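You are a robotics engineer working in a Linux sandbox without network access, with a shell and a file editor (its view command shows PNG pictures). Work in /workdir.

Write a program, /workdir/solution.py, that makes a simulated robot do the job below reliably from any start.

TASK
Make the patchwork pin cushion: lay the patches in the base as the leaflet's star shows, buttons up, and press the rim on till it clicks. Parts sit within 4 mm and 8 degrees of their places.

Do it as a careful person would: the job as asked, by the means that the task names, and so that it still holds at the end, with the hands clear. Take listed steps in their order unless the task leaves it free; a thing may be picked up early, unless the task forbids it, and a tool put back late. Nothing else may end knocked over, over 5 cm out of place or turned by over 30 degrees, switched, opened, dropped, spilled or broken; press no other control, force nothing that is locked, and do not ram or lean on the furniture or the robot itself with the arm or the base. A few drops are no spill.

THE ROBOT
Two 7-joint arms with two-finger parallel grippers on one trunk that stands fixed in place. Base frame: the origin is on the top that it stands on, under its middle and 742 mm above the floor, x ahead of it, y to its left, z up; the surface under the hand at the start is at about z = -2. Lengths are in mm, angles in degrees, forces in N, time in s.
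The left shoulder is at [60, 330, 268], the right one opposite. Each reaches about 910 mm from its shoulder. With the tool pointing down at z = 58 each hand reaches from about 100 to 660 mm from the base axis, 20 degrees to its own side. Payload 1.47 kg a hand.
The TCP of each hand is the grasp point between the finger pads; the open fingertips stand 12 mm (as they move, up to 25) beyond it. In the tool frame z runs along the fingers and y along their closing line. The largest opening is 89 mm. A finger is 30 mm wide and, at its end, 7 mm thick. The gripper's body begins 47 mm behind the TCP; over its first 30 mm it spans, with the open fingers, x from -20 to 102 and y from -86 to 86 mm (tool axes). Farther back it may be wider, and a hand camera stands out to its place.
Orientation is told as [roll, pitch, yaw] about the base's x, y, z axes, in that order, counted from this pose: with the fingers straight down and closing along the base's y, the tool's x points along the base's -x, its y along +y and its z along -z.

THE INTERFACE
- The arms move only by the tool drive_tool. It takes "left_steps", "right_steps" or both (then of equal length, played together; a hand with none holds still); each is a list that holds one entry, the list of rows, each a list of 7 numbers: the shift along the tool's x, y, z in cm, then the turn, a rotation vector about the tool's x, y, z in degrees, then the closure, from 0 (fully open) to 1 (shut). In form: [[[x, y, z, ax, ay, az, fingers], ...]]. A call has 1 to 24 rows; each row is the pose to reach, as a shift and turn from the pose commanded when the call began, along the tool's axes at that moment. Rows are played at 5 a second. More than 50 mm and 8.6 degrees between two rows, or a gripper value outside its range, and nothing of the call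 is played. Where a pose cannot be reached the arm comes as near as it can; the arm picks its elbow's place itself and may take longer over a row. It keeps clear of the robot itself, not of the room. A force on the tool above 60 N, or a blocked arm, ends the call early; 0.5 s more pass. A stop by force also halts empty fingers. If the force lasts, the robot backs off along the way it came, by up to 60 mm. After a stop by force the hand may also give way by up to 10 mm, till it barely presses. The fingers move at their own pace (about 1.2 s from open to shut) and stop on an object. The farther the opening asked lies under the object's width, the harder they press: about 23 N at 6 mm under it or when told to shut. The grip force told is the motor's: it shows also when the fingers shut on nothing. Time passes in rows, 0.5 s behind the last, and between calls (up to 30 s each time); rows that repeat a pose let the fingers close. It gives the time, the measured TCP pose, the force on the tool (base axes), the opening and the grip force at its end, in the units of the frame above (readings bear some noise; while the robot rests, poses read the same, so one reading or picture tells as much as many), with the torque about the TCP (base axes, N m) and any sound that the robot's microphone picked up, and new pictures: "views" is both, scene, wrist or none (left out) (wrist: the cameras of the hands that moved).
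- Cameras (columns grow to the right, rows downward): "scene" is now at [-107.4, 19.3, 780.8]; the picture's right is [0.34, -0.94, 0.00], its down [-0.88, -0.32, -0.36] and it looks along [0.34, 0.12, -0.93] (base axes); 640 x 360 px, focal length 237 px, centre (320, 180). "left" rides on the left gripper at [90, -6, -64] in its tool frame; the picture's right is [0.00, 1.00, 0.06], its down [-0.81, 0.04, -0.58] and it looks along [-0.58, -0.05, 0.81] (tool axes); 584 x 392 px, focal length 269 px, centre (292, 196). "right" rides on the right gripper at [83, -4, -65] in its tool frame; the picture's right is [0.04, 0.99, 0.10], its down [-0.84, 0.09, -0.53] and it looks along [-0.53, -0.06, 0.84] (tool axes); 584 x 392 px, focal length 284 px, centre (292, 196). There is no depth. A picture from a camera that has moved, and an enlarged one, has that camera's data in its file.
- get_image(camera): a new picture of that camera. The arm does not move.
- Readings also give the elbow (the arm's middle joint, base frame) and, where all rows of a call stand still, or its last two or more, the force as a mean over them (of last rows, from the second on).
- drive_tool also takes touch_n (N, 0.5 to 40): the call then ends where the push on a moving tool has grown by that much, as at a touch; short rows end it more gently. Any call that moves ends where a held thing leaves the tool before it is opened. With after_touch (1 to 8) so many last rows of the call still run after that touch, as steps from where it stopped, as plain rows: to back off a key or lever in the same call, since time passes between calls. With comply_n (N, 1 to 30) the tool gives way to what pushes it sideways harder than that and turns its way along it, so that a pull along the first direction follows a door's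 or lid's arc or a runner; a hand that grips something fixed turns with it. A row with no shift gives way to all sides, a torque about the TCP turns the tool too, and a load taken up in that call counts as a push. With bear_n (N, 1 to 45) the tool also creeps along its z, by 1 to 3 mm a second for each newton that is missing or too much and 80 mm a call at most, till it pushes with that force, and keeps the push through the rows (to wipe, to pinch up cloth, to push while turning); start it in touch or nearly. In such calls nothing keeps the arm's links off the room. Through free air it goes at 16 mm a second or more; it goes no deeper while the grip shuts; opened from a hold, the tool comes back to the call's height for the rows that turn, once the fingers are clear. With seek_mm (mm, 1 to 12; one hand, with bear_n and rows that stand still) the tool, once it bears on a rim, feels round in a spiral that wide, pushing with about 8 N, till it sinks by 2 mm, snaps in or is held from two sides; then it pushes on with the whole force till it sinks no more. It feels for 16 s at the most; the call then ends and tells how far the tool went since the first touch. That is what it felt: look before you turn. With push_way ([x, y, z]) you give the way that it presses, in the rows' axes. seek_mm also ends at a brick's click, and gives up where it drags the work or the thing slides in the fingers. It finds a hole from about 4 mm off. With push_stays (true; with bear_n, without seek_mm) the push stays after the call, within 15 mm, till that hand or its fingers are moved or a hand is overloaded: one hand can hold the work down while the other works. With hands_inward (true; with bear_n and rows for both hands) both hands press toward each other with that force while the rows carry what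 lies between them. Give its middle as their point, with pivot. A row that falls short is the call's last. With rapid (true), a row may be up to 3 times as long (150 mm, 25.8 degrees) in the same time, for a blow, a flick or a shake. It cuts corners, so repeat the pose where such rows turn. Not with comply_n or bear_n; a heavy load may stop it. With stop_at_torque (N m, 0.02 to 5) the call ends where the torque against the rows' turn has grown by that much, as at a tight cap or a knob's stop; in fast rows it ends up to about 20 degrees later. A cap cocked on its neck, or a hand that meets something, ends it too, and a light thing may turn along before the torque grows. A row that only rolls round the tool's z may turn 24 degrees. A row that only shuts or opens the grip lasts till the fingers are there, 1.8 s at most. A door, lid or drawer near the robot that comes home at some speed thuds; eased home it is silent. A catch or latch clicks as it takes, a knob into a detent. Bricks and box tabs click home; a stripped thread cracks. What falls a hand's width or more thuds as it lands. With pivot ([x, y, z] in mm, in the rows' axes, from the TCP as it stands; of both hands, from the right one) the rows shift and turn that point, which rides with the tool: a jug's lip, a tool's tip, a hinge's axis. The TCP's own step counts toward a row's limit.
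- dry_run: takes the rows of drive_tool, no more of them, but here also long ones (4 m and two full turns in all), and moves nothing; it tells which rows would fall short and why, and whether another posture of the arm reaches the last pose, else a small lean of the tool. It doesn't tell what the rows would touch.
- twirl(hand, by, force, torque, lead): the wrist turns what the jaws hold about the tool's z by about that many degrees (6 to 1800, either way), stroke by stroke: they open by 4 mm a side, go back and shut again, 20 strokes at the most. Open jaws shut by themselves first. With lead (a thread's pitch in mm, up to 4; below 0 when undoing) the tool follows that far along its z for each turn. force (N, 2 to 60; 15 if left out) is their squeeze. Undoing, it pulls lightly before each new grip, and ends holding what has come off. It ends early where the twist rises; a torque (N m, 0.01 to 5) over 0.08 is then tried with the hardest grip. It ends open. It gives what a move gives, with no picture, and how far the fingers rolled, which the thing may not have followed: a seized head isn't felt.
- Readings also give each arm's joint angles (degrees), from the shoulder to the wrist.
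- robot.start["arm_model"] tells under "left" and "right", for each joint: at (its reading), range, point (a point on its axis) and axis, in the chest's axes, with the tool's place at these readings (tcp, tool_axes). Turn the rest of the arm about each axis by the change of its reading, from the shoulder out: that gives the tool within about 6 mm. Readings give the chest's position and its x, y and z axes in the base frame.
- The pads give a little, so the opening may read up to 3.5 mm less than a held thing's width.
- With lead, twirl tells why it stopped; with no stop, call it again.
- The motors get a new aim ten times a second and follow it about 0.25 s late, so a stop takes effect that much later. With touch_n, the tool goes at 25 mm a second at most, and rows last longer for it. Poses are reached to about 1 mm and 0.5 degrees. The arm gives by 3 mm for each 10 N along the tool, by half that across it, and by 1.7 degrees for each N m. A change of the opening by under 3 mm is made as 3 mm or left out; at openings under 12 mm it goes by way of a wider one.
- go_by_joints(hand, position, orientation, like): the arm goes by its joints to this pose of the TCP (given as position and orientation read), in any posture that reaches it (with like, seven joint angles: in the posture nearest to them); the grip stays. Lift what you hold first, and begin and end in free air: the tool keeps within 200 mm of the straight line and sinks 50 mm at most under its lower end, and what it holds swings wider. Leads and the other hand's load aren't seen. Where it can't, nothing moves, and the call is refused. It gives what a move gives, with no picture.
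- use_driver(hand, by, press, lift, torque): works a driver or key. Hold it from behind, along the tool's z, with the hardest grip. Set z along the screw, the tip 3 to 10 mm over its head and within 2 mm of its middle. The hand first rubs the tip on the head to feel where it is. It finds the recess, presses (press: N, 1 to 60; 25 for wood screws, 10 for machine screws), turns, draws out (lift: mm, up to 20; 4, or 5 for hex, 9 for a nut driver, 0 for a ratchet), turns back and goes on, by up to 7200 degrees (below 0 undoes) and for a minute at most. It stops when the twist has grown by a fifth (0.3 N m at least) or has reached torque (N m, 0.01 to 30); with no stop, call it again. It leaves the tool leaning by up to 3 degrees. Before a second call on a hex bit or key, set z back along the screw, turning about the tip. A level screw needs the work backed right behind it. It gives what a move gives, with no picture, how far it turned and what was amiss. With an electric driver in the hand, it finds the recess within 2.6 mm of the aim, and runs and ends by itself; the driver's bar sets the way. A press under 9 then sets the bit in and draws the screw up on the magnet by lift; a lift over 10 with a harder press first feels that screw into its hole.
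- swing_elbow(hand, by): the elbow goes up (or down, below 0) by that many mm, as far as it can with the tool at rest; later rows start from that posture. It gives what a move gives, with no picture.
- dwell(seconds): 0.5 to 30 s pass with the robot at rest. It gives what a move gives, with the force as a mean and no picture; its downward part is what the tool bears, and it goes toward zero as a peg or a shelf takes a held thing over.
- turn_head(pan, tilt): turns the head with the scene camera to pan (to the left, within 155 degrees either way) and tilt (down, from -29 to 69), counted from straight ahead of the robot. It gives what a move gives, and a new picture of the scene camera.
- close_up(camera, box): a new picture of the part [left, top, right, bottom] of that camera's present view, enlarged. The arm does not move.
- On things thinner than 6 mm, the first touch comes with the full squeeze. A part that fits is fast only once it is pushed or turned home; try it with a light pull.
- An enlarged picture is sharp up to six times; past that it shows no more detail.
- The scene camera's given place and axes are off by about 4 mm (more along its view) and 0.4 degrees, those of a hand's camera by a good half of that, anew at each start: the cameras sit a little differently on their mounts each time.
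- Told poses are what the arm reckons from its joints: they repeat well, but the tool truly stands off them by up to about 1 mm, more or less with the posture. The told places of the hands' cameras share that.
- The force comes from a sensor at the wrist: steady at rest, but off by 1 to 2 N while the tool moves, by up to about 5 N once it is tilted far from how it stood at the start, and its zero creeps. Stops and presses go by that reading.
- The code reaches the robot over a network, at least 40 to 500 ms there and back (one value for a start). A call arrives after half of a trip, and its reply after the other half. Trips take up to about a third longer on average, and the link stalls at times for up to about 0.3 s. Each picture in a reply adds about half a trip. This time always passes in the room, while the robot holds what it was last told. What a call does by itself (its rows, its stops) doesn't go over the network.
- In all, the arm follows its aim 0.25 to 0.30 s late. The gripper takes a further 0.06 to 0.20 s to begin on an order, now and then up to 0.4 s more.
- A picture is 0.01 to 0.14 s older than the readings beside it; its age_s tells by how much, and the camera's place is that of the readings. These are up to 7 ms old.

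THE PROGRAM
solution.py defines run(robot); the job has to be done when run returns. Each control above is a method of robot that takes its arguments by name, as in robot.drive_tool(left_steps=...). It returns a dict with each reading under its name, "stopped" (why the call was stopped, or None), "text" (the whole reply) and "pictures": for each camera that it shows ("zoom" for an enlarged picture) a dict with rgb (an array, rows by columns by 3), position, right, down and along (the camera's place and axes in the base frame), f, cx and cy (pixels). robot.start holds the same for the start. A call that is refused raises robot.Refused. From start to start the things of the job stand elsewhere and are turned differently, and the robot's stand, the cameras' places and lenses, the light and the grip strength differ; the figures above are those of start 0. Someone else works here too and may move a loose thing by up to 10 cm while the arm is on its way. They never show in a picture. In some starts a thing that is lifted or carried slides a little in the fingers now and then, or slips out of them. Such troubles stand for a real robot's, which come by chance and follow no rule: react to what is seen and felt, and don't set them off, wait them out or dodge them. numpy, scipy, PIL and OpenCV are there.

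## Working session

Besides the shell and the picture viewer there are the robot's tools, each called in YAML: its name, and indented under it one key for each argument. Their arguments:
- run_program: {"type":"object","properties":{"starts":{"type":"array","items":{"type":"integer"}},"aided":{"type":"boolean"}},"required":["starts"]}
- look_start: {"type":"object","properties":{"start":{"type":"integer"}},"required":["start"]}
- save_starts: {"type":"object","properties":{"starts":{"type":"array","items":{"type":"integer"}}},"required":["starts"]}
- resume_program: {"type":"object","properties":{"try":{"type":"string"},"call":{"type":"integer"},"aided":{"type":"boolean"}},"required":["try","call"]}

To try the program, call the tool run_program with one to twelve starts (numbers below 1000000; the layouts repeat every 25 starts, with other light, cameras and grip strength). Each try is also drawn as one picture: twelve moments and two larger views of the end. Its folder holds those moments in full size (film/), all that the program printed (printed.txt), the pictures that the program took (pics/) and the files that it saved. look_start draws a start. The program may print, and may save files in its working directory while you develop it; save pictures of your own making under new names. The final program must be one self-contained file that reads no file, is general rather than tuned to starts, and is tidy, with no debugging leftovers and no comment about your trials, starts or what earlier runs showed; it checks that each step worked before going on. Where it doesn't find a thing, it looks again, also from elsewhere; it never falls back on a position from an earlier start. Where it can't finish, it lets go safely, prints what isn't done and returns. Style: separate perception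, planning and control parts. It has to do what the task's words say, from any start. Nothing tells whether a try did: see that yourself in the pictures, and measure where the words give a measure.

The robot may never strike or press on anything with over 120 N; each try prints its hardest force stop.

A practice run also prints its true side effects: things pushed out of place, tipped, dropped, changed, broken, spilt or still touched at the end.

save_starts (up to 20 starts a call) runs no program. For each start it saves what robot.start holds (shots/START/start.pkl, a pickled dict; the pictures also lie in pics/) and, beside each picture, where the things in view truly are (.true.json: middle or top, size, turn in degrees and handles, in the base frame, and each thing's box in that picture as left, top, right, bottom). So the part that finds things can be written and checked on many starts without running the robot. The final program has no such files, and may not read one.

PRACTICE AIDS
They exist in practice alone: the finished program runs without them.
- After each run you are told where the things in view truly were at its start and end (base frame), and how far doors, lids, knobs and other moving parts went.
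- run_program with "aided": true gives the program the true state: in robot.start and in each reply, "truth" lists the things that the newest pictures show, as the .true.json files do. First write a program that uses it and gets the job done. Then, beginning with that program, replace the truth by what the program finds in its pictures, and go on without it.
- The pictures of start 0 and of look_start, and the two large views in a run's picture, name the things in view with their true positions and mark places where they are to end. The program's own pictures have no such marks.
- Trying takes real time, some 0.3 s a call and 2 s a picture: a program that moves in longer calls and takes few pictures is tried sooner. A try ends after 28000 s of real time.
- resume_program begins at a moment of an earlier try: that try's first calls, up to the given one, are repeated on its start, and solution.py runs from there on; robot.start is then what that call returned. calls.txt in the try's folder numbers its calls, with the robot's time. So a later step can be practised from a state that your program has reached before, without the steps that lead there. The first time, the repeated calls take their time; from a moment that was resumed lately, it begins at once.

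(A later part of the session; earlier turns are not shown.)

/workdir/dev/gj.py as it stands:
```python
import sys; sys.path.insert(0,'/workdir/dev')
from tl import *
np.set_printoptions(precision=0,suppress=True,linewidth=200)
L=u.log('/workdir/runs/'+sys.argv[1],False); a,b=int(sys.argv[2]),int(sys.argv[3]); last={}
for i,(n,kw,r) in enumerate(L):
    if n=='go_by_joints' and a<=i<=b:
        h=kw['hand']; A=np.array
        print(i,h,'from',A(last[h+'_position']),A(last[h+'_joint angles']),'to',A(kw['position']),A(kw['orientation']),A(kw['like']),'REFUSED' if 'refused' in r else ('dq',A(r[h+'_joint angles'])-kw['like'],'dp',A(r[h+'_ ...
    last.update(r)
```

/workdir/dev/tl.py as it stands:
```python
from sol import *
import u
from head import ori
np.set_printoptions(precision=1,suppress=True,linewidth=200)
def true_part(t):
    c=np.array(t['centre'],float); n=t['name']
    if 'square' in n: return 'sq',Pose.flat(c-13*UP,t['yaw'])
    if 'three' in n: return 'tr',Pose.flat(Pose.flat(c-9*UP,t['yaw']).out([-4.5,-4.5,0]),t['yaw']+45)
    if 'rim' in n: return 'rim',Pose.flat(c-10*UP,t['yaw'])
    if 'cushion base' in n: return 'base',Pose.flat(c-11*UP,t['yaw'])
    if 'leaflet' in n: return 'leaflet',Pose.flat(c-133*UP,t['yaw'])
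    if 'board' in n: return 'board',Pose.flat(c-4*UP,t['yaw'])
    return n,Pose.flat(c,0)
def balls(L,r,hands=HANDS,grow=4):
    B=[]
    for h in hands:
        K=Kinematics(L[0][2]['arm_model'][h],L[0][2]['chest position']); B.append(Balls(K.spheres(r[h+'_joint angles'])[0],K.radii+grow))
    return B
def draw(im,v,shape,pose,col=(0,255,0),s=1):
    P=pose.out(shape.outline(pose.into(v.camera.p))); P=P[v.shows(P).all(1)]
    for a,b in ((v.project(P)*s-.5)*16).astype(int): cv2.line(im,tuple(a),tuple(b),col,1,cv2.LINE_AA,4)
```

run_program:
  starts: [0,1,2,3,4,6]
  aided: true

```text
start 0: the program ran to its end; ended at 635 s after 380 calls; force stops 0; side effects: none; picture: runs/018_start0/film.png
truly, at the start (base frame, mm): square patch middle [403.0, 333.0, 19.0], turned -82.0 degrees; square patch middle [401.0, 418.0, 19.0], turned -83.0 degrees; square patch middle [86.0, -82.0, 11.0], turned -93.0 degrees; square patch middle [293.0, 495.0, 19.0], turned -91.0 degrees; three-cornered patch middle [201.0, 28.0, 15.0], turned -86.0 degrees; three-cornered patch middle [392.0, 505.0, 15.0], turned -91.0 degrees; three-cornered patch middle [291.0, 420.0, 15.0], turned -83.0 degrees; three-cornered patch middle [-9.0, -188.0, 7.0], turned 148.0 degrees; three-cornered patch middle [307.0, 327.0, 15.0], turned 90.0 degrees; three-cornered patch middle [413.0, 243.0, 15.0], turned 96.0 degrees; cushion rim middle [360.0, -179.0, 16.0], turned -92.0 degrees; pin cushion leaflet middle [602.0, 233.0, 131.0], turned -87.0 degrees; brown project board middle [308.0, 175.0, 2.0], turned -88.0 degrees; weighted cushion base middle [263.0, 174.0, 17.0], turned -88.0 degrees; teal t-shirt middle [664.0, -195.0, 26.0], its own corners (two of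 the hem, then the upper outer ends) [[600.0, -179.0, 0.0], [632.0, -265.0, 0.0], [663.0, -291.0, -1.0], [617.0, -114.0, -1.0]], the middle of its top edge [764.0, -213.0, 0.0], 20% lying open
truly, at the end (base frame, mm): square patch middle [266.0, 179.0, 29.0], turned -178.0 degrees; square patch middle [215.0, 225.0, 29.0], turned -178.0 degrees; square patch middle [315.0, 132.0, 29.0], turned -178.0 degrees; square patch middle [312.0, 229.0, 29.0], turned 1.0 degrees; square patch middle [218.0, 129.0, 29.0], turned -178.0 degrees; three-cornered patch middle [256.0, 223.0, 25.0], turned 2.0 degrees; three-cornered patch middle [272.0, 135.0, 25.0], turned -178.0 degrees; three-cornered patch middle [220.0, 171.0, 25.0], turned 92.0 degrees; three-cornered patch middle [307.0, 187.0, 25.0], turned -88.0 degrees; three-cornered patch middle [269.0, 234.0, 25.0], turned -178.0 degrees; three-cornered patch middle [210.0, 183.0, 25.0], turned -88.0 degrees; three-cornered patch middle [260.0, 124.0, 25.0], turned 3.0 degrees; three-cornered patch middle [319.0, 173.0, 25.0], turned 92.0 degrees; cushion rim middle [265.0, 179.0, 26.0], turned -178.0 degrees
done

start 1: the program ran to its end; ended at 78 s after 43 calls; force stops 0; side effects: none; picture: runs/018_start1/film.png
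truly, at the start (base frame, mm): square patch middle [456.0, 30.0, 13.0], turned -73.0 degrees; square patch middle [224.0, 155.0, 13.0], turned -83.0 degrees; square patch middle [440.0, 114.0, 13.0], turned -74.0 degrees; square patch middle [322.0, 173.0, 13.0], turned -82.0 degrees; three-cornered patch middle [234.0, 81.0, 9.0], turned -75.0 degrees; three-cornered patch middle [303.0, -303.0, 9.0], turned -77.0 degrees; three-cornered patch middle [419.0, 198.0, 9.0], turned -82.0 degrees; three-cornered patch middle [332.0, 99.0, 9.0], turned -74.0 degrees; three-cornered patch middle [257.0, -11.0, 9.0], turned 97.0 degrees; three-cornered patch middle [328.0, -396.0, 9.0], turned 104.0 degrees; three-cornered patch middle [362.0, 9.0, 9.0], turned 99.0 degrees; three-cornered patch middle [479.0, -57.0, 9.0], turned 105.0 degrees; cushion rim middle [520.0, -388.0, 10.0], turned -70.0 degrees; pin cushion leaflet middle [660.0, 19.0, 125.0], turned -72.0 degrees; brown project board middle [386.0, -140.0, -3.0], turned -79.0 degrees; weighted cushion base middle [342.0, -149.0, 12.0], turned -79.0 degrees
truly, at the end (base frame, mm): square patch middle [456.0, 30.0, 13.0], turned -73.0 degrees; square patch middle [224.0, 155.0, 13.0], turned -83.0 degrees; square patch middle [441.0, 108.0, 13.0], turned -70.0 degrees; square patch middle [322.0, 173.0, 13.0], turned -82.0 degrees; three-cornered patch middle [234.0, 81.0, 9.0], turned -75.0 degrees; three-cornered patch middle [303.0, -303.0, 9.0], turned -77.0 degrees; three-cornered patch middle [419.0, 198.0, 9.0], turned -82.0 degrees; three-cornered patch middle [332.0, 99.0, 9.0], turned -74.0 degrees; three-cornered patch middle [257.0, -11.0, 9.0], turned 97.0 degrees; three-cornered patch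 middle [328.0, -396.0, 9.0], turned 104.0 degrees; three-cornered patch middle [362.0, 9.0, 9.0], turned 99.0 degrees; three-cornered patch middle [479.0, -57.0, 9.0], turned 105.0 degrees; cushion rim middle [520.0, -388.0, 10.0], turned -70.0 degrees; pin cushion leaflet middle [660.0, 19.0, 125.0], turned -72.0 degrees; brown project board middle [386.0, -140.0, -3.0], turned -79.0 degrees; weighted cushion base middle [342.0, -149.0, 12.0], turned -79.0 degrees
Trying again: stopped in row 6 (right hand): the held thing left the tool; the commanded pose is now the measured one
Trying again: a blue patch slipped out of the fingers
Trying again: stopped in row 8 (right hand): the held thing left the tool; the commanded pose is now the measured one
Trying again: a blue patch slipped out of the fingers
Not done: a blue patch slipped out of the fingers

start 2: the program ran to its end; ended at 761 s after 423 calls; force stops 0; side effects: none; picture: runs/018_start2/film.png
truly, at the start (base frame, mm): square patch middle [469.0, 128.0, 14.0], turned -43.0 degrees; square patch middle [584.0, -333.0, 14.0], turned 74.0 degrees; square patch middle [400.0, -212.0, 14.0], turned 83.0 degrees; square patch middle [864.0, 228.0, 6.0], turned -107.0 degrees; square patch middle [487.0, -312.0, 14.0], turned 75.0 degrees; three-cornered patch middle [604.0, -261.0, 10.0], turned 82.0 degrees; three-cornered patch middle [687.0, 120.0, 10.0], turned 80.0 degrees; three-cornered patch middle [258.0, -273.0, 2.0], turned 41.0 degrees; three-cornered patch middle [506.0, -240.0, 10.0], turned 83.0 degrees; three-cornered patch middle [617.0, -167.0, 10.0], turned -106.0 degrees; three-cornered patch middle [927.0, 301.0, 2.0], turned -23.0 degrees; three-cornered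 patch middle [513.0, -146.0, 10.0], turned -104.0 degrees; three-cornered patch middle [430.0, -39.0, 10.0], turned -98.0 degrees; cushion rim middle [515.0, 272.0, 11.0], turned -107.0 degrees; pin cushion leaflet middle [249.0, -12.0, 126.0], turned 82.0 degrees; brown project board middle [548.0, 2.0, -2.0], turned 78.0 degrees
truly, at the end (base frame, mm): square patch middle [597.0, -4.0, 24.0], turned -102.0 degrees; square patch middle [559.0, 53.0, 24.0], turned 78.0 degrees; square patch middle [539.0, -42.0, 24.0], turned 78.0 degrees; square patch middle [655.0, 33.0, 24.0], turned 168.0 degrees; square patch middle [634.0, -63.0, 24.0], turned 78.0 degrees; three-cornered patch middle [641.0, -6.0, 20.0], turned -102.0 degrees; three-cornered patch middle [552.0, -3.0, 20.0], turned 78.0 degrees; three-cornered patch middle [594.0, -49.0, 20.0], turned 168.0 degrees; three-cornered patch middle [599.0, 40.0, 20.0], turned -12.0 degrees; three-cornered patch middle [545.0, 14.0, 20.0], turned -102.0 degrees; three-cornered patch middle [614.0, 48.0, 20.0], turned 169.0 degrees; three-cornered patch middle [578.0, -57.0, 20.0], turned -12.0 degrees; three-cornered patch middle [648.0, -23.0, 20.0], turned 78.0 degrees; cushion rim middle [597.0, -5.0, 23.0], turned 168.0 degrees; weighted cushion base middle [597.0, -5.0, 13.0], turned 78.0 degrees; brown project board middle [549.0, 2.0, -2.0], turned 78.0 degrees
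Not done: the rim does not click

start 3: the program ran to its end; ended at 652 s after 386 calls; force stops 0; side effects: none; picture: runs/018_start3/film.png
truly, at the start (base frame, mm): square patch middle [478.0, 212.0, 17.0], turned -90.0 degrees; square patch middle [290.0, 396.0, 17.0], turned -100.0 degrees; square patch middle [486.0, 296.0, 17.0], turned -91.0 degrees; square patch middle [70.0, -204.0, 9.0], turned -11.0 degrees; square patch middle [390.0, 387.0, 17.0], turned -99.0 degrees; three-cornered patch middle [279.0, 323.0, 13.0], turned -92.0 degrees; three-cornered patch middle [237.0, -65.0, 13.0], turned -94.0 degrees; three-cornered patch middle [489.0, 383.0, 13.0], turned -99.0 degrees; three-cornered patch middle [378.0, 313.0, 13.0], turned -91.0 degrees; three-cornered patch middle [276.0, 228.0, 13.0], turned 80.0 degrees; three-cornered patch middle [-36.0, -216.0, 5.0], turned -56.0 degrees; three-cornered patch middle [381.0, 218.0, 13.0], turned 82.0 degrees; three-cornered patch middle [475.0, 121.0, 13.0], turned 88.0 degrees; cushion rim middle [398.0, -276.0, 14.0], turned 11.0 degrees; brown project board middle [363.0, 68.0, 0.0], turned -96.0 degrees; weighted cushion base middle [318.0, 72.0, 15.0], turned -96.0 degrees
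truly, at the end (base frame, mm): square patch middle [321.0, 76.0, 27.0], turned -96.0 degrees; square patch middle [277.0, 129.0, 27.0], turned -96.0 degrees; square patch middle [374.0, 120.0, 27.0], turned -96.0 degrees; square patch middle [267.0, 32.0, 27.0], turned -96.0 degrees; square patch middle [364.0, 22.0, 27.0], turned 174.0 degrees; three-cornered patch middle [317.0, 119.0, 23.0], turned -6.0 degrees; three-cornered patch middle [365.0, 78.0, 23.0], turned -96.0 degrees; three-cornered patch middle [276.0, 73.0, 23.0], turned 84.0 degrees; three-cornered patch middle [324.0, 31.0, 23.0], turned 174.0 degrees; three-cornered patch middle [373.0, 63.0, 23.0], turned 84.0 degrees; three-cornered patch middle [268.0, 88.0, 23.0], turned -96.0 degrees; three-cornered patch middle [308.0, 24.0, 23.0], turned -6.0 degrees; three-cornered patch middle [334.0, 128.0, 23.0], turned 174.0 degrees; cushion rim middle [320.0, 76.0, 24.0], turned -6.0 degrees
done

start 4: the program ran to its end; ended at 94 s after 61 calls; force stops 0; side effects: none; picture: runs/018_start4/film.png
truly, at the start (base frame, mm): square patch middle [412.0, 234.0, 13.0], turned -74.0 degrees; square patch middle [180.0, 359.0, 13.0], turned -84.0 degrees; square patch middle [396.0, 317.0, 13.0], turned -75.0 degrees; square patch middle [151.0, -221.0, 5.0], turned -132.0 degrees; square patch middle [279.0, 377.0, 13.0], turned -83.0 degrees; three-cornered patch middle [190.0, 285.0, 9.0], turned -76.0 degrees; three-cornered patch middle [258.0, -99.0, 9.0], turned -78.0 degrees; three-cornered patch middle [375.0, 402.0, 9.0], turned -83.0 degrees; three-cornered patch middle [288.0, 303.0, 9.0], turned -75.0 degrees; three-cornered patch middle [213.0, 193.0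, 9.0], turned 96.0 degrees; three-cornered patch middle [192.0, -341.0, 1.0], turned -140.0 degrees; three-cornered patch middle [318.0, 213.0, 9.0], turned 98.0 degrees; three-cornered patch middle [435.0, 146.0, 9.0], turned 104.0 degrees; cushion rim middle [483.0, -205.0, 10.0], turned 37.0 degrees; pin cushion leaflet middle [620.0, 186.0, 125.0], turned -84.0 degrees; weighted cushion base middle [297.0, 55.0, 11.0], turned -80.0 degrees
truly, at the end (base frame, mm): square patch middle [412.0, 234.0, 13.0], turned -74.0 degrees; square patch middle [180.0, 359.0, 13.0], turned -84.0 degrees; square patch middle [336.0, 112.0, 23.0], turned -79.0 degrees; square patch middle [151.0, -221.0, 5.0], turned -132.0 degrees; square patch middle [279.0, 377.0, 13.0], turned -83.0 degrees; three-cornered patch middle [190.0, 285.0, 9.0], turned -76.0 degrees; three-cornered patch middle [258.0, -99.0, 9.0], turned -78.0 degrees; three-cornered patch middle [375.0, 402.0, 9.0], turned -83.0 degrees; three-cornered patch middle [288.0, 303.0, 9.0], turned -75.0 degrees; three-cornered patch middle [213.0, 193.0, 9.0], turned 96.0 degrees; three-cornered patch middle [192.0, -341.0, 1.0], turned -140.0 degrees; three-cornered patch middle [318.0, 213.0, 9.0], turned 98.0 degrees; three-cornered patch middle [435.0, 146.0, 9.0], turned 104.0 degrees; cushion rim middle [483.0, -205.0, 10.0], turned 37.0 degrees; weighted cushion base middle [297.0, 55.0, 11.0], turned -80.0 degrees; brown project board middle [341.0, 63.0, -4.0], turned -80.0 degrees
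Trying again: go_by_joints was refused: it found no way there; nothing moved
Trying again: go_by_joints was refused: it found no way there; nothing moved
Trying again: go_by_joints was refused: it found no way there; nothing moved
Trying again: go_by_joints was refused: it found no way there; nothing moved
Not done: go_by_joints was refused: it found no way there; nothing moved

start 6: the program ran to its end; ended at 557 s after 357 calls; force stops 0; side effects: patch rim is still touched; picture: runs/018_start6/film.png
truly, at the start (base frame, mm): square patch middle [388.0, -101.0, 15.0], turned 82.0 degrees; square patch middle [545.0, -312.0, 15.0], turned 72.0 degrees; square patch middle [367.0, -183.0, 15.0], turned 81.0 degrees; square patch middle [919.0, 184.0, 7.0], turned 160.0 degrees; square patch middle [448.0, -287.0, 15.0], turned 73.0 degrees; three-cornered patch middle [568.0, -240.0, 11.0], turned 80.0 degrees; three-cornered patch middle [668.0, 136.0, 11.0], turned 78.0 degrees; three-cornered patch middle [350.0, -268.0, 11.0], turned 73.0 degrees; three-cornered patch middle [471.0, -215.0, 11.0], turned 81.0 degrees; three-cornered patch middle [585.0, -148.0, 11.0], turned -108.0 degrees; three-cornered patch middle [853.0, 323.0, 3.0], turned 2.0 degrees; three-cornered patch middle [482.0, -121.0, 11.0], turned -106.0 degrees; three-cornered patch middle [404.0, -11.0, 11.0], turned -100.0 degrees; cushion rim middle [519.0, 305.0, 12.0], turned 77.0 degrees; pin cushion leaflet middle [225.0, 4.0, 127.0], turned 77.0 degrees; brown project board middle [524.0, 24.0, -1.0], turned 76.0 degrees
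truly, at the end (base frame, mm): square patch middle [566.0, 12.0, 25.0], turned 75.0 degrees; square patch middle [532.0, 73.0, 25.0], turned 75.0 degrees; square patch middle [508.0, -22.0, 25.0], turned 76.0 degrees; square patch middle [626.0, 48.0, 25.0], turned 76.0 degrees; square patch middle [602.0, -46.0, 25.0], turned 77.0 degrees; three-cornered patch middle [611.0, 8.0, 21.0], turned -104.0 degrees; three-cornered patch middle [522.0, 17.0, 21.0], turned 76.0 degrees; three-cornered patch middle [561.0, -31.0, 21.0], turned 166.0 degrees; three-cornered patch middle [571.0, 56.0, 21.0], turned -14.0 degrees; three-cornered patch middle [547.0, -38.0, 21.0], turned -14.0 degrees; three-cornered patch middle [586.0, 62.0, 21.0], turned 166.0 degrees; three-cornered patch middle [517.0, 34.0, 21.0], turned -105.0 degrees; three-cornered patch middle [618.0, -7.0, 21.0], turned 75.0 degrees; cushion rim middle [586.0, 43.0, 82.0], turned 165.0 degrees; weighted cushion base middle [567.0, 13.0, 14.0], turned 76.0 degrees; brown project board middle [524.0, 24.0, -1.0], turned 76.0 degrees
Trying again: the base is not where it was seen
Trying again: the place is out of reach
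Trying again: the place is out of reach
Trying again: the place is out of reach
Not done: the place is out of reach
```

```bash
cd /workdir; grep -v "plainly\|levels" runs/018_start1/trace.txt | cut -c1-190; echo; grep -v "plainly\|levels" runs/018_start2/trace.txt | tail -32 | cut -c1-190; echo;  grep -v "plainly\|levels" runs/018_start0/trace.txt | tail -22 | cut -c1-190; echo; python dev/gj.py 018_start4 30 50; grep -v "plainly\|levels" runs/018_start6/trace.txt | tail -9 | cut -c1-190
```

```text
#15 11s survey <666.6 14.5 0.1 y-73.5 t0.0> <667.4 14.5 -0.8 y-73.2 t0.0> ['blue']
#18 36s look_out [ 320. -420.   15.] 29 []
#20 39s base fit<341.7 -147.2 -0.0 y10.6 t0.0> s0.70 v0.90 <-6.9 2.6 -3.7 y0.6 t0.0>
#22 42s inspect blue <451.6 112.8 3.0 y14.7 t0.0> fit<440.3 114.6 -0.0 y15.5 t0.0> s0.66 v1.00
#24 49s pick touch True 0.6 0.0
#26 52s gripped 13.7 18.7 <440.4 114.6 -0.0 y15.5 t0.0>
#27 53s STOP drive_tool stopped in row 6 (right hand): the held thing left the tool; the commanded pose is now the measured one
#27 53s PRINT Trying again: stopped in row 6 (right hand): the held thing left the tool; the commanded pose is now the measured one
#30 57s PRINT Trying again: a blue patch slipped out of the fingers
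#33 60s look_out [440. 120.  15.] 36 []
#35 64s inspect blue <438.8 110.4 -2.0 y21.5 t0.0> fit<439.3 110.3 -0.0 y21.3 t0.0> s0.67 v1.00
#37 69s pick touch True 0.7 0.0
#39 72s gripped 13.2 18.9 <438.8 110.0 -0.0 y21.3 t0.0>
#40 74s STOP drive_tool stopped in row 8 (right hand): the held thing left the tool; the commanded pose is now the measured one
#40 74s PRINT Trying again: stopped in row 8 (right hand): the held thing left the tool; the commanded pose is now the measured one
#43 78s PRINT Trying again: a blue patch slipped out of the fingers
#43 78s PRINT Not done: a blue patch slipped out of the fingers

#325 572s laid blue fit<650.1 30.7 11.6 y-14.6 t0.0> s0.65 v1.00 fit<650.1 30.7 11.6 y-14.6 t0.0> s0.65 v1.00 [ 0.9 -0.8 -0. ] <-0.2 0.5 -0.0 y-2.4 t0.0> 1.0
#325 572s laid blue fit<533.8 -44.8 11.6 y75.7 t0.0> s0.68 v1.00 fit<533.8 -44.8 11.6 y75.7 t0.0> s0.68 v1.00 [-1.3  1.   0. ] <-0.4 0.2 0.0 y0.4 t0.0> 1.0
#325 572s laid blue fit<554.5 51.1 11.6 y75.3 t0.0> s0.58 v1.00 fit<554.5 51.1 11.6 y75.3 t0.0> s0.58 v1.00 [0.8 0.9 0. ] <0.8 -0.3 0.0 y-2.5 t0.0> 1.0
#325 572s laid red fit<632.9 -3.8 11.6 y-57.7 t0.0> s0.62 v1.00 fit<632.9 -3.8 11.6 y-57.7 t0.0> s0.62 v1.00 [ 1.6 -1.1 -0. ] <-3.9 0.6 -0.0 y-0.3 t0.0> 0.9
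#325 572s laid red fit<589.5 34.7 11.6 y33.0 t0.0> s0.61 v1.00 fit<589.5 34.7 11.6 y33.0 t0.0> s0.61 v1.00 [ 2.   1.4 -0. ] <-0.7 -0.2 -0.0 y-0.2 t0.0> 0.9
#325 572s laid red fit<594.0 -48.4 11.6 y-145.4 t0.0> s0.67 v1.00 fit<594.0 -48.4 11.6 y-145.4 t0.0> s0.67 v1.00 [-2.1 -0.7  0. ] <0.5 -0.0 -0.0 y2.0 t0.0> 0.9
#325 572s laid red fit<550.2 -9.7 11.6 y121.7 t0.0> s0.67 v1.00 fit<550.2 -9.7 11.6 y121.7 t0.0> s0.67 v1.00 [-1.7  2.3  0. ] <0.1 0.2 -0.0 y-1.5 t0.0> 0.9
#325 572s laid cream fit<614.4 48.4 11.6 y-145.8 t0.0> s0.65 v1.00 fit<614.4 48.4 11.6 y-145.8 t0.0> s0.65 v1.00 [ 0.8 -0.4 -0. ] <0.1 -0.3 -0.0 y0.5 t0.0> 1.0
#328 576s inspect rim <516.4 267.7 -3.2 y73.0 t0.0> fit<516.3 272.4 1.4 y72.9 t0.4> s0.79 v0.62
#331 582s gripped 22.0 27.9 <516.2 272.1 1.4 y72.9 t0.4>
#334 587s load fit<565.9 33.6 71.8 y-12.1 t0.5> s0.70 v0.37 <-0.4 0.5 1.1 y-0.0 t0.6>
#335 587s base fit<593.0 -7.9 1.8 y78.0 t0.0> s0.75 v0.34 <-0.8 -1.1 0.2 y0.1 t0.0>
#337 590s load fit<592.6 -9.0 33.3 y-12.0 t0.5> s0.72 v0.37 <-0.0 -1.0 0.8 y-0.1 t0.6>
#339 595s lower <-0.3 -0.5 3.2 y-0.1 t0.1> [-0.3  0.4  0.2]
#342 598s laid rim fit<593.0 -7.5 12.8 y-12.2 t0.0> s0.81 v0.68 fit<593.0 -7.5 12.8 y-12.2 t0.0> s0.81 v0.68 [0.3 0.1 0. ] <0.2 0.8 0.0 y-0.1 t0.0> 1.0
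#347 608s press 20.0 True 0.8 -0.4 [-6.7 -2.9 21.1] False
#352 618s press 20.0 True 0.9 -0.4 [-7.1 -2.1 21.1] False
#357 628s press 20.0 True 0.8 -0.2 [-7.9 -2.5 20. ] False
#362 638s press 20.0 True 0.6 -0.1 [-7.  -4.3 20.1] False
#367 649s press 32.0 True 0.9 -0.4 [-10.1  -5.5  31. ] False
#372 659s press 32.0 True 0.8 -0.5 [-9.6 -4.6 32. ] False
#377 669s press 32.0 True 0.8 -0.5 [-10.5  -4.8  32.4] False
#382 679s press 32.0 True 1.0 -0.1 [-10.4  -6.5  29.4] False
#387 689s press 45.0 True 0.6 -0.7 [-14.9  -8.6  45.2] False
#392 699s press 45.0 True 0.9 -0.6 [-13.3  -6.4  44.1] False
#397 709s press 45.0 True 0.7 -0.5 [-15.3  -7.1  45.5] False
#402 719s press 45.0 True 0.7 -0.1 [-12.8  -8.1  40.8] False
#407 729s press 45.0 True 0.8 -0.7 [-14.4  -8.8  45.1] False
#412 739s press 45.0 True 1.0 -0.7 [-12.7  -6.2  42.9] False
#417 750s press 45.0 True 0.8 -0.6 [-14.7  -6.6  44.1] False
#422 760s press 45.0 True 0.7 -0.4 [-11.2  -7.4  40.6] False
#423 761s PRINT Not done: the rim does not click

#294 472s laid red fit<221.4 162.5 15.5 y137.1 t0.0> s0.59 v1.00 fit<221.4 162.5 15.5 y137.1 t0.0> s0.59 v1.00 [-3.7 -0.4  0. ] <1.1 0.7 -0.0 y0.0 t0.0> 0.9
#297 476s inspect rim <364.8 -185.1 7.8 y88.2 t0.0> fit<360.9 -179.4 5.8 y88.4 t0.5> s0.78 v0.61
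#300 482s gripped 21.9 22.8 <360.9 -179.2 5.8 y88.4 t0.5>
#303 488s load fit<298.8 141.3 76.2 y2.2 t1.1> s0.65 v0.29 <0.1 0.1 2.1 y0.1 t0.9>
#304 488s base fit<262.7 173.3 5.1 y1.9 t0.0> s0.75 v0.24 <-0.1 -0.9 -0.4 y-0.0 t0.0>
#306 491s load fit<262.6 174.1 35.7 y1.6 t0.2> s0.73 v0.28 <0.1 0.4 0.1 y-0.1 t0.4>
#308 495s lower <0.4 0.1 4.6 y0.1 t0.3> [0.1 0.  1. ]
#311 498s laid rim fit<263.7 172.8 16.1 y1.9 t0.0> s0.82 v0.47 fit<263.7 172.8 16.1 y1.9 t0.0> s0.82 v0.47 [ 1.  -0.6 -0. ] <0.6 -0.6 -0.0 y-0.1 t0.0> 1.0
#320 518s press 20.0 True 2.1 1.2 [ -3.2 -10.2  20.8] False
#325 528s press 20.0 True 2.2 1.0 [-4.  -7.5 20.1] False
#330 538s press 20.0 True 2.2 0.9 [ -2.7 -10.2  21.3] False
#335 549s press 20.0 True 2.1 1.1 [-3.1 -7.9 19.6] False
#340 559s press 32.0 True 2.1 1.2 [ -5.7 -17.   32. ] False
#345 568s press 32.0 True 2.2 0.7 [ -7.8 -14.1  33.3] False
#350 578s press 32.0 True 1.8 0.9 [ -3.8 -15.5  31.6] False
#355 588s press 32.0 True 2.3 0.9 [ -6.5 -14.5  32.1] False
#360 597s press 45.0 True 2.4 1.0 [ -7.1 -25.2  45.2] False
#365 607s press 45.0 True 2.2 0.7 [ -8.8 -18.9  43.5] False
#370 616s press 45.0 True 2.2 1.0 [ -4.7 -22.1  43.9] False
#375 627s press 45.0 True 2.4 1.0 [-10.9 -22.3  44.8] False
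#376 629s HEARD snap
#380 635s PRINT done

31 left from [396. 316. 108.] [  3. -14.  -1. 154.  -0.  40. -86.] to [335. 111. 109.] [-0. -0. 86.] [ 29. -12.   9. 151.   3.  40. -58.] ('dq', array([-1.,  0.,  1., -0.,  0.,  0.,  0.]), 'dp', array([-0., -0.,  0.]), 1.7)
43 left from [335. 111. 119.] [ 29. -13.  10. 150.   3.  42. -58.] to [ 148. -224.  111.] [  -0.   -0. -147.] [ 81.  25.   0. 104.  -0.  51. 114.] REFUSED
44 left from [335. 111. 119.] [ 29. -13.  10. 150.   3.  42. -58.] to [ 148. -224.  111.] [  -0.   -0. -132.] [ 81.  25.   0. 104.  -0.  51. 129.] REFUSED
45 left from [335. 111. 119.] [ 29. -13.  10. 150.   3.  42. -58.] to [ 148. -224.  111.] [  -0.   -0. -162.] [ 81.  25.   0. 104.  -0.  51.  99.] REFUSED
46 left from [335. 111. 119.] [ 29. -13.  10. 150.   3.  42. -58.] to [ 148. -224.  111.] [  -0.    0. -117.] [ 81.  25.   0. 104.  -0.  51. 144.] REFUSED
48 left from [335. 111. 119.] [ 29. -13.  10. 150.   3.  42. -58.] to [ 148. -224.  111.] [  -0.   -0. -147.] [ 81.  25.   0. 104.  -0.  51. 114.] REFUSED
49 left from [335. 111. 119.] [ 29. -13.  10. 150.   3.  42. -58.] to [ 148. -224.  111.] [  -0.   -0. -132.] [ 81.  25.   0. 104.  -0.  51. 129.] REFUSED
50 left from [335. 111. 119.] [ 29. -13.  10. 150.   3.  42. -58.] to [ 148. -224.  111.] [  -0.   -0. -162.] [ 81.  25.   0. 104.  -0.  51.  99.] REFUSED
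#344 539s inspect rim <516.1 283.8 2.4 y77.5 t0.0> fit<513.0 283.6 1.7 y77.1 t0.3> s0.70 v0.66
#347 545s gripped 21.9 21.8 <513.1 283.6 1.7 y77.1 t0.3>
#350 550s load fit<606.0 35.5 77.4 y164.6 t3.7> s0.62 v0.34 <0.3 0.9 6.5 y-0.7 t3.7>
#351 550s base fit<566.6 12.2 2.2 y75.3 t0.0> s0.44 v0.35 <0.4 -1.2 0.1 y-0.1 t0.0>
#351 550s PRINT Trying again: the base is not where it was seen
#353 552s PRINT Trying again: the place is out of reach
#355 555s PRINT Trying again: the place is out of reach
#357 557s PRINT Trying again: the place is out of reach
#357 557s PRINT Not done: the place is out of reach
```

```bash
cd /workdir; grep "press\|HEARD\|laid rim" runs/018_start3/trace.txt | cut -c1-150; for r in 003 004 005 009 010; do echo == $r; tail -40 runs/${r}_start0/printed.txt | cut -c1-200; done
```

```text
#321 519s laid rim fit<318.2 71.7 14.3 y-5.8 t0.0> s0.77 v0.75 fit<318.2 71.7 14.3 y-5.8 t0.0> s0.77 v0.75 [-0.  -0.7 -0. ] <0.4 -0.3 -0.0 y0.0 t0.0> 
#326 531s press 20.0 True 0.8 -0.2 [-4.1 -6.2 20.6] False
#331 542s press 20.0 True 0.7 -0.2 [-6.2 -5.5 19.5] False
#336 552s press 20.0 True 0.7 -0.1 [-4.5 -5.3 20.7] False
#341 563s press 20.0 True 0.8 -0.1 [-3.8 -6.5 20.3] False
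#346 573s press 32.0 True 0.7 -0.4 [ -5.9 -10.7  31.6] False
#351 584s press 32.0 True 0.5 -0.1 [ -9.6 -11.1  33.4] False
#356 594s press 32.0 True 0.8 -0.2 [-7.8 -9.9 32.8] False
#361 604s press 32.0 True 0.8 -0.2 [ -7.9 -12.7  32.2] False
#366 613s press 45.0 True 0.7 -0.6 [ -9.1 -17.   45.1] False
#371 624s press 45.0 True 0.7 -0.5 [-13.7 -16.4  44.7] False
#376 634s press 45.0 True 0.9 -0.6 [-12.2 -15.1  46.3] False
#380 642s HEARD snap
#381 644s press 45.0 True -0.1 -0.3 [-12.1 -21.6  44.4] True
== 003
right_orientation: [0.1, -0.1, 0.0]
right_wrist_force: [0.1, 0.1, -0.1]
right_wrist_torque: [-0.01, 0.02, 0.01]
right_opening: 88.7
right_grip_force: 0.0
right_joint angles: [29.4, -21.4, 7.6, 126.1, 2.9, 75.0, -144.3]
right_elbow: [5.9, -352.8, 560.2]
right joints allow a turn about the tool's z of: [360.0, -30.0]
chest position: [-0.0, 0.0, 268.0]
chest axes: [[1.0, -0.0001, 0.0], [0.0001, 1.0, 0.0], [0.0, 0.0, 1.0]]
head pan, tilt: [20.1, 69.0]
time: 3.4
left_position: [349.8, 330.4, 299.9]
left_orientation: [0.1, -24.8, 0.0]
left_wrist_force: [0.2, 0.1, 0.0]
left_wrist_torque: [-0.02, 0.02, -0.02]
left_opening: 88.7
left_grip_force: 0.0
left_joint angles: [-34.3, -67.2, 22.4, 156.1, 31.8, 67.2, 152.3]
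left_elbow: [-135.8, 171.9, 425.9]
right_position: [350.2, -100.1, 300.1]
right_orientation: [0.0, 0.0, 0.0]
right_wrist_force: [0.1, 0.1, 0.0]
right_wrist_torque: [-0.03, 0.02, 0.01]
right_opening: 88.7
right_grip_force: 0.0
right_joint angles: [29.4, -21.4, 7.6, 126.1, 2.9, 75.1, -144.3]
right_elbow: [5.9, -352.8, 560.2]
left joints allow a turn about the tool's z of: [360.0, -30.0]
chest position: [-0.0, 0.0, 268.0]
chest axes: [[1.0, 0.0, 0.0], [0.0, 1.0, 0.0], [0.0, 0.0, 1.0]]
head pan, tilt: [20.1, 69.0]
2.81 times; it has an f, cx and cy of its own {'position': array([-85. ,  20.2, 803.1]), 'right': array([ 0.2589, -0.9659,  0.    ]), 'down': array([-0.7408, -0.1985, -0.6417]), 'along': array([ 0.619
5.63 times; it has an f, cx and cy of its own {'position': array([-85. ,  20.2, 803.1]), 'right': array([ 0.2589, -0.9659,  0.    ]), 'down': array([-0.7408, -0.1985, -0.6417]), 'along': array([ 0.619
5.63 times; it has an f, cx and cy of its own {'position': array([-85. ,  20.2, 803.1]), 'right': array([ 0.2589, -0.9659,  0.    ]), 'down': array([-0.7408, -0.1985, -0.6417]), 'along': array([ 0.619
5.63 times; it has an f, cx and cy of its own {'position': array([-85. ,  20.2, 803.1]), 'right': array([ 0.2589, -0.9659,  0.    ]), 'down': array([-0.7408, -0.1985, -0.6417]), 'along': array([ 0.619
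5.63 times; it has an f, cx and cy of its own {'position': array([-85. ,  20.2, 803.1]), 'right': array([ 0.2589, -0.9659,  0.    ]), 'down': array([-0.7408, -0.1985, -0.6417]), 'along': array([ 0.619
4.50 times; it has an f, cx and cy of its own {'position': array([-85. ,  20.2, 803.1]), 'right': array([ 0.2589, -0.9659,  0.    ]), 'down': array([-0.7408, -0.1985, -0.6417]), 'along': array([ 0.619
4.50 times; it has an f, cx and cy of its own {'position': array([-85. ,  20.2, 803.1]), 'right': array([ 0.2589, -0.9659,  0.    ]), 'down': array([-0.7408, -0.1985, -0.6417]), 'along': array([ 0.619
dict_keys(['stopped', 'text', '4.50 times; it has an f, cx and cy of its own', 'truth', 'pictures'])
== 004
left_opening: 88.7
left_grip_force: 0.0
left_joint angles: [-65.6, -52.7, 43.2, 152.2, 34.0, 74.6, 133.8]
left_elbow: [6.0, 124.0, 476.0]
right_position: [329.2, 10.2, 69.5]
right_orientation: [0.0, -35.0, 70.0]
right_wrist_force: [0.3, 0.5, -0.9]
right_wrist_torque: [-0.01, 0.0, 0.01]
right_opening: 88.7
right_grip_force: 0.2
right_joint angles: [139.0, -40.4, -107.0, 145.8, -113.5, 12.7, -119.9]
right_elbow: [245.1, -424.0, 480.9]
right joints allow a turn about the tool's z of: [330.0, -130.0]
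chest position: [-0.0, 0.0, 268.0]
chest axes: [[1.0, -0.0001, 0.0], [0.0001, 1.0, 0.0], [0.0, 0.0, 1.0]]
head pan, tilt: [20.1, 69.0]
[260, 184, 388, 272] 4.45 times; it has an f, cx and cy of its own
time: 23.0
left_position: [329.4, 400.5, 199.8]
left_orientation: [0.2, 0.2, 0.0]
left_wrist_force: [0.1, -0.1, 0.1]
left_mean force: [0.16, -0.13, 0.07]
left_wrist_torque: [0.01, 0.01, 0.0]
left_opening: 88.7
left_grip_force: 0.1
left_joint angles: [-65.6, -52.6, 43.2, 152.2, 34.0, 74.6, 133.8]
left_elbow: [6.0, 124.0, 476.0]
right_position: [329.9, 10.4, 100.2]
right_orientation: [0.0, 0.2, 70.1]
right_wrist_force: [0.1, -0.2, -0.1]
right_mean force: [-0.02, -0.11, -0.04]
right_wrist_torque: [0.02, 0.01, 0.0]
right_opening: 17.2
right_grip_force: 0.0
right_joint angles: [151.4, -36.3, -95.9, 131.2, -46.0, 55.0, -165.1]
right_elbow: [241.0, -369.1, 501.2]
right joints allow a turn about the tool's z of: [360.0, -20.0]
chest position: [-0.0, 0.0, 268.0]
chest axes: [[1.0, 0.0, 0.0], [0.0, 1.0, 0.0], [0.0, 0.0, 1.0]]
head pan, tilt: [20.1, 69.0]
== 005
gj [330, -330, 150] [0, 0, 180] [ -0. -36.   0. 162.   0.  54.   0.] [-0.4, -35.7, 0.4, 161.9, 0.2, 53.6, -0.2] t=4.8 p=[330.1, -330.3, 150.0] o=[0.1, 0.1, 179.9] F=[0.1, 0.1, 0.1] T=[-0.01, 0.02, 0.0
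dry [260, -330, 40] [0, 0, 180] every row is in reach ['stopped', 'text', 'every row is in reach', 'truth', 'pictures']
dry [200, -330, 40] [0, 0, 180] right hand would fall short: row 1 (row 1: joint 2, 4 at its end (1 is at the shoulder); short by 32.0 mm and 0.0 degrees; another posture of the arm reaches the last p
dry [165, -330, 40] [0, 0, 180] right hand would fall short: row 1 (row 1: joint 2, 4 at its end (1 is at the shoulder); short by 63.0 mm and 0.0 degrees; no clear posture reaches the last pose from h
dry [165, -330, 40] [0, -30, 180] every row is in reach 
dry [165, -330, 40] [0, -45, 180] right hand would fall short: row 1 (row 1: the arm would meet the robot's body; short by 7.0 mm and 2.0 degrees; no clear posture reaches the last pose from here; it 
dry [900, -330, 40] [0, 0, 180] right hand would fall short: row 1 (row 1: the arm is stretched; short by 119.0 mm and 0.0 degrees; no clear posture reaches the last pose from here) 
gj [60, -650, 200] [0, 0, 90] [-90. -28.   0. 148.   0.  60.   0.] [-87.7, -28.0, -2.3, 148.0, -1.0, 60.0, 0.9] t=8.3 p=[59.6, -650.0, 199.8] o=[-0.2, 0.0, 89.9] F=[0.2, 0.2, -0.1] T=[-0.02, 0.05, 0.0
gj [330, -330, 150] [0, 0, 20] [ -0. -36.   0. 162.   0.  54. 160.] [-0.1, -35.5, 0.1, 161.8, 0.2, 53.7, 159.9] t=12.3 p=[330.1, -329.7, 149.7] o=[0.1, 0.0, 20.0] F=[-0.1, -0.2, 0.3] T=[0.02, -0.01, 0
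gj [200, -330, 70] [0, 45, 20] [-38.  -8.  50. 157.  -2.  72. 170.] [-36.8, -7.1, 48.4, 157.0, -2.5, 72.3, 170.9] t=14.2 p=[199.8, -329.8, 70.0] o=[0.0, 45.2, 20.1] F=[-1.1, -0.6, 0.9] T=[0.08, -0.2, 
gj [180, -330, 45] [0, 45, 20] [-56.  -7.  69. 161.   0.  66. 170.] [-54.5, -6.5, 67.5, 161.1, -0.9, 66.2, 171.0] t=15.4 p=[179.9, -329.7, 45.2] o=[0.0, 45.2, 20.0] F=[-1.2, -0.5, 0.8] T=[0.07, -0.2, 
REFUSED [180, -330, 45] [0, 30, 20] [  1. -22.   9. 173.  -3.  58. 171.] it found no way there; nothing moved
gj [330, -330, 150] [0, 0, 20] [ -0. -36.   0. 162.   0.  54. 160.] [0.1, -35.5, 0.1, 161.8, -0.2, 53.8, 160.2] t=17.7 p=[330.3, -330.0, 149.9] o=[-0.1, 0.1, 20.0] F=[-0.1, 0.2, 0.0] T=[-0.04, -0.01, 
gj [350, 0, 100] [0, 0, 200] [ 49.   5.  -0. 134.   0.  41.  29.] [47.4, 5.5, 1.4, 133.5, -0.6, 41.0, 29.1] t=21.2 p=[350.0, 0.3, 100.2] o=[0.3, 0.1, -159.8] F=[-0.2, 0.0, 0.3] T=[0.01, -0.02, 0.01] o
0 t=28.1 p=[349.7, 0.1, 18.8] o=[0.0, -0.2, -160.0] F=[-0.4, 0.0, 0.8] T=[-0.05, -0.02, 0.02] open=88.7 g=0.4 stop=stopped in row 19 (right hand): the force on the tool changed by as much as was asked
    t=29.2 p=[349.8, 0.2, 18.8] o=[0.0, -0.2, -159.9] F=[0.0, 0.1, 0.4] T=[-0.01, 0.01, 0.02] open=88.7 g=0.0 stop=None [] [-0.18, 0.08, 0.47]
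0.3 t=34.6 p=[350.1, 0.1, 27.4] o=[0.0, -0.2, -159.9] F=[0.0, 0.3, 0.7] T=[-0.03, -0.01, 0.01] open=62.1 g=0.0 stop=stopped in row 13 (right hand): the force on the tool changed by as much as was aske
    t=35.7 p=[350.2, 0.1, 27.4] o=[0.0, -0.2, -159.9] F=[-0.1, 0.4, 0.6] T=[-0.05, -0.03, 0.01] open=62.1 g=0.0 stop=None [] [-0.09, 0.31, 0.54]
0.5 t=41.3 p=[350.5, 0.1, 30.4] o=[0.0, -0.2, -159.9] F=[-0.8, -0.4, 1.3] T=[-0.01, -0.02, 0.02] open=44.0 g=0.0 stop=stopped in row 11 (right hand): the force on the tool changed by as much as was as
    t=42.5 p=[350.5, 0.3, 30.4] o=[0.0, -0.2, -159.9] F=[-0.2, 0.0, 0.3] T=[0.01, -0.03, 0.02] open=44.0 g=0.0 stop=None [] [-0.24, -0.05, 0.36]
0.62 t=47.4 p=[349.6, -0.3, 31.4] o=[0.0, -0.2, -159.9] F=[-0.6, 0.1, 1.0] T=[-0.06, 0.0, -0.01] open=34.0 g=0.0 stop=stopped in row 10 (right hand): the force on the tool changed by as much as was as
    t=48.6 p=[349.7, -0.2, 31.4] o=[0.0, -0.2, -159.9] F=[0.0, 0.3, 0.4] T=[-0.05, 0.0, 0.0] open=34.0 g=0.0 stop=None [] [-0.04, 0.18, 0.47]
0.75 t=53.4 p=[349.7, -0.2, 32.0] o=[0.0, -0.2, -160.0] F=[-0.4, 0.1, 0.9] T=[-0.05, 0.0, 0.0] open=21.9 g=0.0 stop=stopped in row 10 (right hand): the force on the tool changed by as much as was aske
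    t=54.5 p=[349.8, -0.2, 32.0] o=[0.0, -0.2, -160.0] F=[0.0, 0.2, 0.4] T=[-0.04, 0.01, 0.01] open=21.9 g=0.1 stop=None [] [-0.08, 0.18, 0.38]
0.84 t=60.0 p=[350.5, 0.1, 32.0] o=[0.0, -0.2, -160.0] F=[-0.4, 0.0, 0.8] T=[-0.03, -0.03, 0.02] open=13.9 g=0.0 stop=stopped in row 10 (right hand): the force on the tool changed by as much as was as
    t=61.1 p=[350.5, 0.2, 32.0] o=[0.0, -0.2, -160.0] F=[-0.3, 0.2, 0.5] T=[-0.03, -0.02, 0.01] open=13.9 g=0.1 stop=None [] [-0.23, 0.11, 0.52]
1 t=66.1 p=[350.0, -0.1, 31.2] o=[0.0, -0.2, -160.0] F=[0.1, -0.1, 0.5] T=[0.01, 0.02, 0.0] open=0.0 g=18.6 stop=stopped in row 10 (right hand): the force on the tool changed by as much as was asked; 
    t=67.3 p=[350.1, 0.1, 31.2] o=[0.0, -0.2, -160.0] F=[0.1, -0.1, 0.4] T=[0.01, 0.01, 0.0] open=0.0 g=18.6 stop=None [] [0.12, -0.08, 0.49]
gj [403, 333, 100] [0, 0, 98] [ -0. -12.  -0. 153.  -0.  39. -83.] [2.1, -11.6, -2.7, 152.9, -0.7, 38.8, -82.1] t=73.9 p=[402.7, 333.0, 99.7] o=[0.1, 0.1, 97.9] F=[0.5, -0.3, 0.1] T=[0.06, 0.07, 0.0] 
t=80.3 p=[402.7, 332.9, 46.2] o=[0.1, 0.1, 97.9] F=[0.2, 0.1, 0.2] T=[-0.01, 0.04, 0.0] open=13.9 g=23.1 stop=None []
t=85.0 p=[311.8, 224.7, 71.7] o=[-0.1, 0.0, -178.1] F=[0.4, -0.1, 0.0] T=[0.02, 0.05, 0.0] open=13.6 g=23.3 stop=None [] [1.3, -23.0, 25.3, 167.1, 16.7, 35.2, 12.9]
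t=90.0 p=[263.1, 173.8, 55.9] o=[-0.1, 0.0, -178.2] F=[0.0, 0.0, 0.7] T=[0.0, 0.03, 0.0] open=13.6 g=23.0 stop=stopped in row 14 (left hand): the force on the tool changed by as much as was asked; the
t=91.5 p=[263.1, 173.8, 55.9] o=[-0.1, 0.0, -178.2] F=[0.3, -0.1, 0.2] T=[0.02, 0.03, 0.0] open=21.9 g=0.1 stop=None []
t=101.1 p=[313.3, 320.5, 100.4] o=[-0.2, -0.2, -45.1] F=[0.3, -0.1, -0.1] T=[0.02, 0.03, 0.0] open=10.4 g=22.4 stop=None [] [-31.4, -39.3, 38.9, 167.8, 32.0, 49.3, 113.4]
== 009
J 3.7 [171.3, 745.4, 339.9] [-69.7, -9.3, -4.9, 108.5, -0.7, 81.0, 0.5] F [0.1, -0.1, -0.1] o 88.7 None {} [{'name': 'cushion rim', 'centre': [360.0, -179.0, 16.0], 'size': [181.0, 181.0, 20.0], 'yaw'
g 6.0 [171.4, 745.5, 339.9] [-69.7, -9.3, -4.9, 108.5, -0.7, 80.9, 0.6] F [0.2, 0.0, -0.1] o 0.0 None {} [{'name': 'cushion rim', 'centre': [360.0, -179.0, 16.0], 'size': [181.0, 181.0, 20.0], 'yaw': 
g 8.0 [462.1, 21.5, 254.1] [31.8, 11.6, 10.3, 98.5, -2.2, 70.1, -137.3] F [0.1, 0.2, 0.0] o 40.5 None {} [{'name': 'cushion rim', 'centre': [360.0, -179.0, 16.0], 'size': [181.0, 181.0, 20.0], 'yaw': 
J 11.8 [379.9, -149.8, 419.6] [6.0, 21.9, -3.6, 82.3, 51.2, 143.7, -131.3] F [-1.4, -0.5, -0.5] o 40.5 None {} [{'name': 'cushion rim', 'centre': [360.0, -179.0, 16.0], 'size': [181.0, 181.0, 20.0], '
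Traceback (most recent call last):
  File "solution.py", line 485, in run
    J('right',Pose.tool([380,-150,520],-25,125)); robot.get_image(camera='right')
    ~^^^^^^^^^^^^^^^^^^^^^^^^^^^^^^^^^^^^^^^^^^^
  File "solution.py", line 474, in J
    r=robot.go_by_joints(hand=a,position=P.p.tolist(),orientation=rpy(P.R),like=q.tolist()); h.p[a]=P.p.copy(); h.R[a]=P.R.copy(); say(a,r,'J'); return r
  File "solution.py", line 440, in g
    try: r=f(**kw)
           ~^^^^^^
Refused: it found no way there; nothing moved
== 010
chest axes: [[1.0, 0.0, 0.0005], [0.0, 1.0, 0.0002], [-0.0005, -0.0002, 1.0]]
head pan, tilt: [0.1, 62.0]
off 58.6 [342.3, 175.0, 68.5] [57.3, 31.6, 3.9, 101.1, -2.7, 47.4, -29.4] F [0.0, 0.1, 0.3] o 0.0 None {} [{'name': 'cushion rim', 'centre': [263.0, 175.0, 27.0], 'size': [181.0, 181.0, 20.0], 'yaw': 
over 60.4 [182.0, 169.9, 69.1] [68.0, 21.4, 8.6, 117.6, -4.7, 41.3, -12.4] F [0.0, 0.3, 0.2] o 0.0 None {} [{'name': 'cushion rim', 'centre': [263.0, 175.0, 27.0], 'size': [181.0, 181.0, 20.0], 'yaw':
near 61.5 [182.7, 171.6, 60.4] [68.1, 22.5, 8.6, 117.6, -5.3, 40.1, -12.0] F [-1.6, -8.1, 22.6] o 0.0 None {} [{'name': 'cushion rim', 'centre': [263.0, 175.0, 27.0], 'size': [181.0, 181.0, 20.0], 'ya
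touch 62.6 [182.6, 170.9, 61.3] [67.9, 22.3, 8.7, 117.8, -5.4, 40.1, -11.9] F [-0.1, -0.1, 3.0] o 0.0 stopped in row 3 (right hand): the force on the tool changed by as much as was asked; the commande
bear 65.4 [182.8, 171.5, 60.6] [68.0, 22.5, 8.7, 117.7, -5.8, 39.9, -11.5] F [-4.0, -19.2, 43.5] o 0.0 None {} [{'name': 'cushion rim', 'centre': [263.0, 175.0, 27.0], 'size': [181.0, 181.0, 20.0], 'y
time: 65.4
left_position: [171.3, 745.4, 340.1]
left_orientation: [0.1, -0.2, -105.1]
left_wrist_force: [0.4, 0.0, 0.1]
left_mean force: [0.3, -0.02, 0.05]
left_wrist_torque: [0.01, 0.05, 0.0]
left_op
off 66.6 [182.6, 169.0, 70.7] [67.3, 21.0, 9.3, 117.9, -5.3, 41.3, -12.0] F [-0.1, 0.1, 0.1] o 0.0 None {} [{'name': 'cushion rim', 'centre': [263.0, 175.0, 27.0], 'size': [181.0, 181.0, 20.0], 'yaw':
over 68.2 [265.5, 91.9, 71.0] [57.1, 13.9, 7.0, 128.3, -2.9, 37.7, -25.8] F [0.0, 0.1, 0.2] o 0.0 None {} [{'name': 'cushion rim', 'centre': [263.0, 175.0, 27.0], 'size': [181.0, 181.0, 20.0], 'yaw': 
near 69.3 [265.7, 93.4, 60.5] [57.1, 15.5, 7.0, 128.3, -3.4, 36.2, -25.4] F [-4.3, -8.5, 21.1] o 0.0 None {} [{'name': 'cushion rim', 'centre': [263.0, 175.0, 26.0], 'size': [181.0, 181.0, 20.0], 'yaw
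touch 70.4 [265.4, 92.8, 60.4] [56.9, 15.4, 7.2, 128.4, -3.4, 36.2, -25.4] F [-0.3, -0.1, 1.2] o 0.0 stopped in row 2 (right hand): the force on the tool changed by as much as was asked; the commanded
bear 73.1 [265.7, 93.3, 60.1] [56.8, 15.4, 7.3, 128.4, -3.6, 36.0, -25.3] F [-8.8, -19.3, 45.0] o 0.0 None {} [{'name': 'cushion rim', 'centre': [264.0, 176.0, 26.0], 'size': [181.0, 181.0, 20.0], 'ya
time: 73.1
left_position: [171.2, 745.4, 340.0]
left_orientation: [0.1, -0.2, -105.1]
left_wrist_force: [0.2, -0.1, 0.1]
left_mean force: [0.3, 0.02, 0.07]
left_wrist_torque: [0.02, 0.03, 0.0]
left_op
off 74.5 [265.0, 93.2, 72.1] [56.5, 13.9, 7.8, 128.0, -3.2, 38.0, -25.5] F [0.0, 0.0, 0.2] o 0.0 None {} [{'name': 'cushion rim', 'centre': [264.0, 176.0, 26.0], 'size': [181.0, 181.0, 20.0], 'yaw': 2
over 76.2 [259.4, 253.4, 72.2] [64.0, 38.4, 9.1, 89.5, -7.2, 52.7, -16.5] F [-0.2, 0.0, 0.3] o 0.0 None {} [{'name': 'cushion rim', 'centre': [264.0, 176.0, 26.0], 'size': [181.0, 181.0, 20.0], 'yaw':
near 77.3 [259.6, 253.7, 60.8] [63.9, 39.5, 9.0, 89.8, -7.5, 51.2, -16.3] F [-2.5, -7.1, 14.8] o 0.0 None {'heard': 'snap'} [{'name': 'cushion rim', 'centre': [264.0, 176.0, 26.0], 'size': [181.0, 181
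touch 78.5 [259.5, 253.3, 60.9] [63.9, 39.5, 9.1, 89.8, -7.5, 51.4, -16.3] F [-0.5, -1.3, 2.3] o 0.0 stopped in row 3 (right hand): the force on the tool changed by as much as was asked; the commanded
bear 81.2 [260.0, 254.3, 60.4] [63.8, 39.6, 9.2, 89.6, -7.7, 51.3, -16.2] F [-8.1, -24.6, 44.0] o 0.0 None {} [{'name': 'cushion rim', 'centre': [264.0, 177.0, 26.0], 'size': [181.0, 181.0, 20.0], 'ya
time: 81.2
left_position: [171.2, 745.4, 340.2]
left_orientation: [0.1, -0.2, -105.1]
left_wrist_force: [0.3, 0.0, 0.1]
left_mean force: [0.33, -0.06, 0.03]
left_wrist_torque: [0.01, 0.04, 0.0]
left_o
off 82.5 [260.1, 252.6, 67.2] [63.5, 38.7, 9.5, 89.9, -7.6, 52.0, -16.3] F [-0.1, 0.1, 0.1] o 0.0 None {} [{'name': 'cushion rim', 'centre': [264.0, 177.0, 26.0], 'size': [181.0, 181.0, 20.0], 'yaw': 
J 85.6 [299.8, 20.2, 70.1] [57.8, 3.2, -3.9, 146.7, 43.0, 21.4, 95.0] F [-0.1, 0.3, -0.6] o 0.0 None {} [{'name': 'cushion rim', 'centre': [264.0, 177.0, 26.0], 'size': [181.0, 181.0, 20.0], 'yaw': 2.
```

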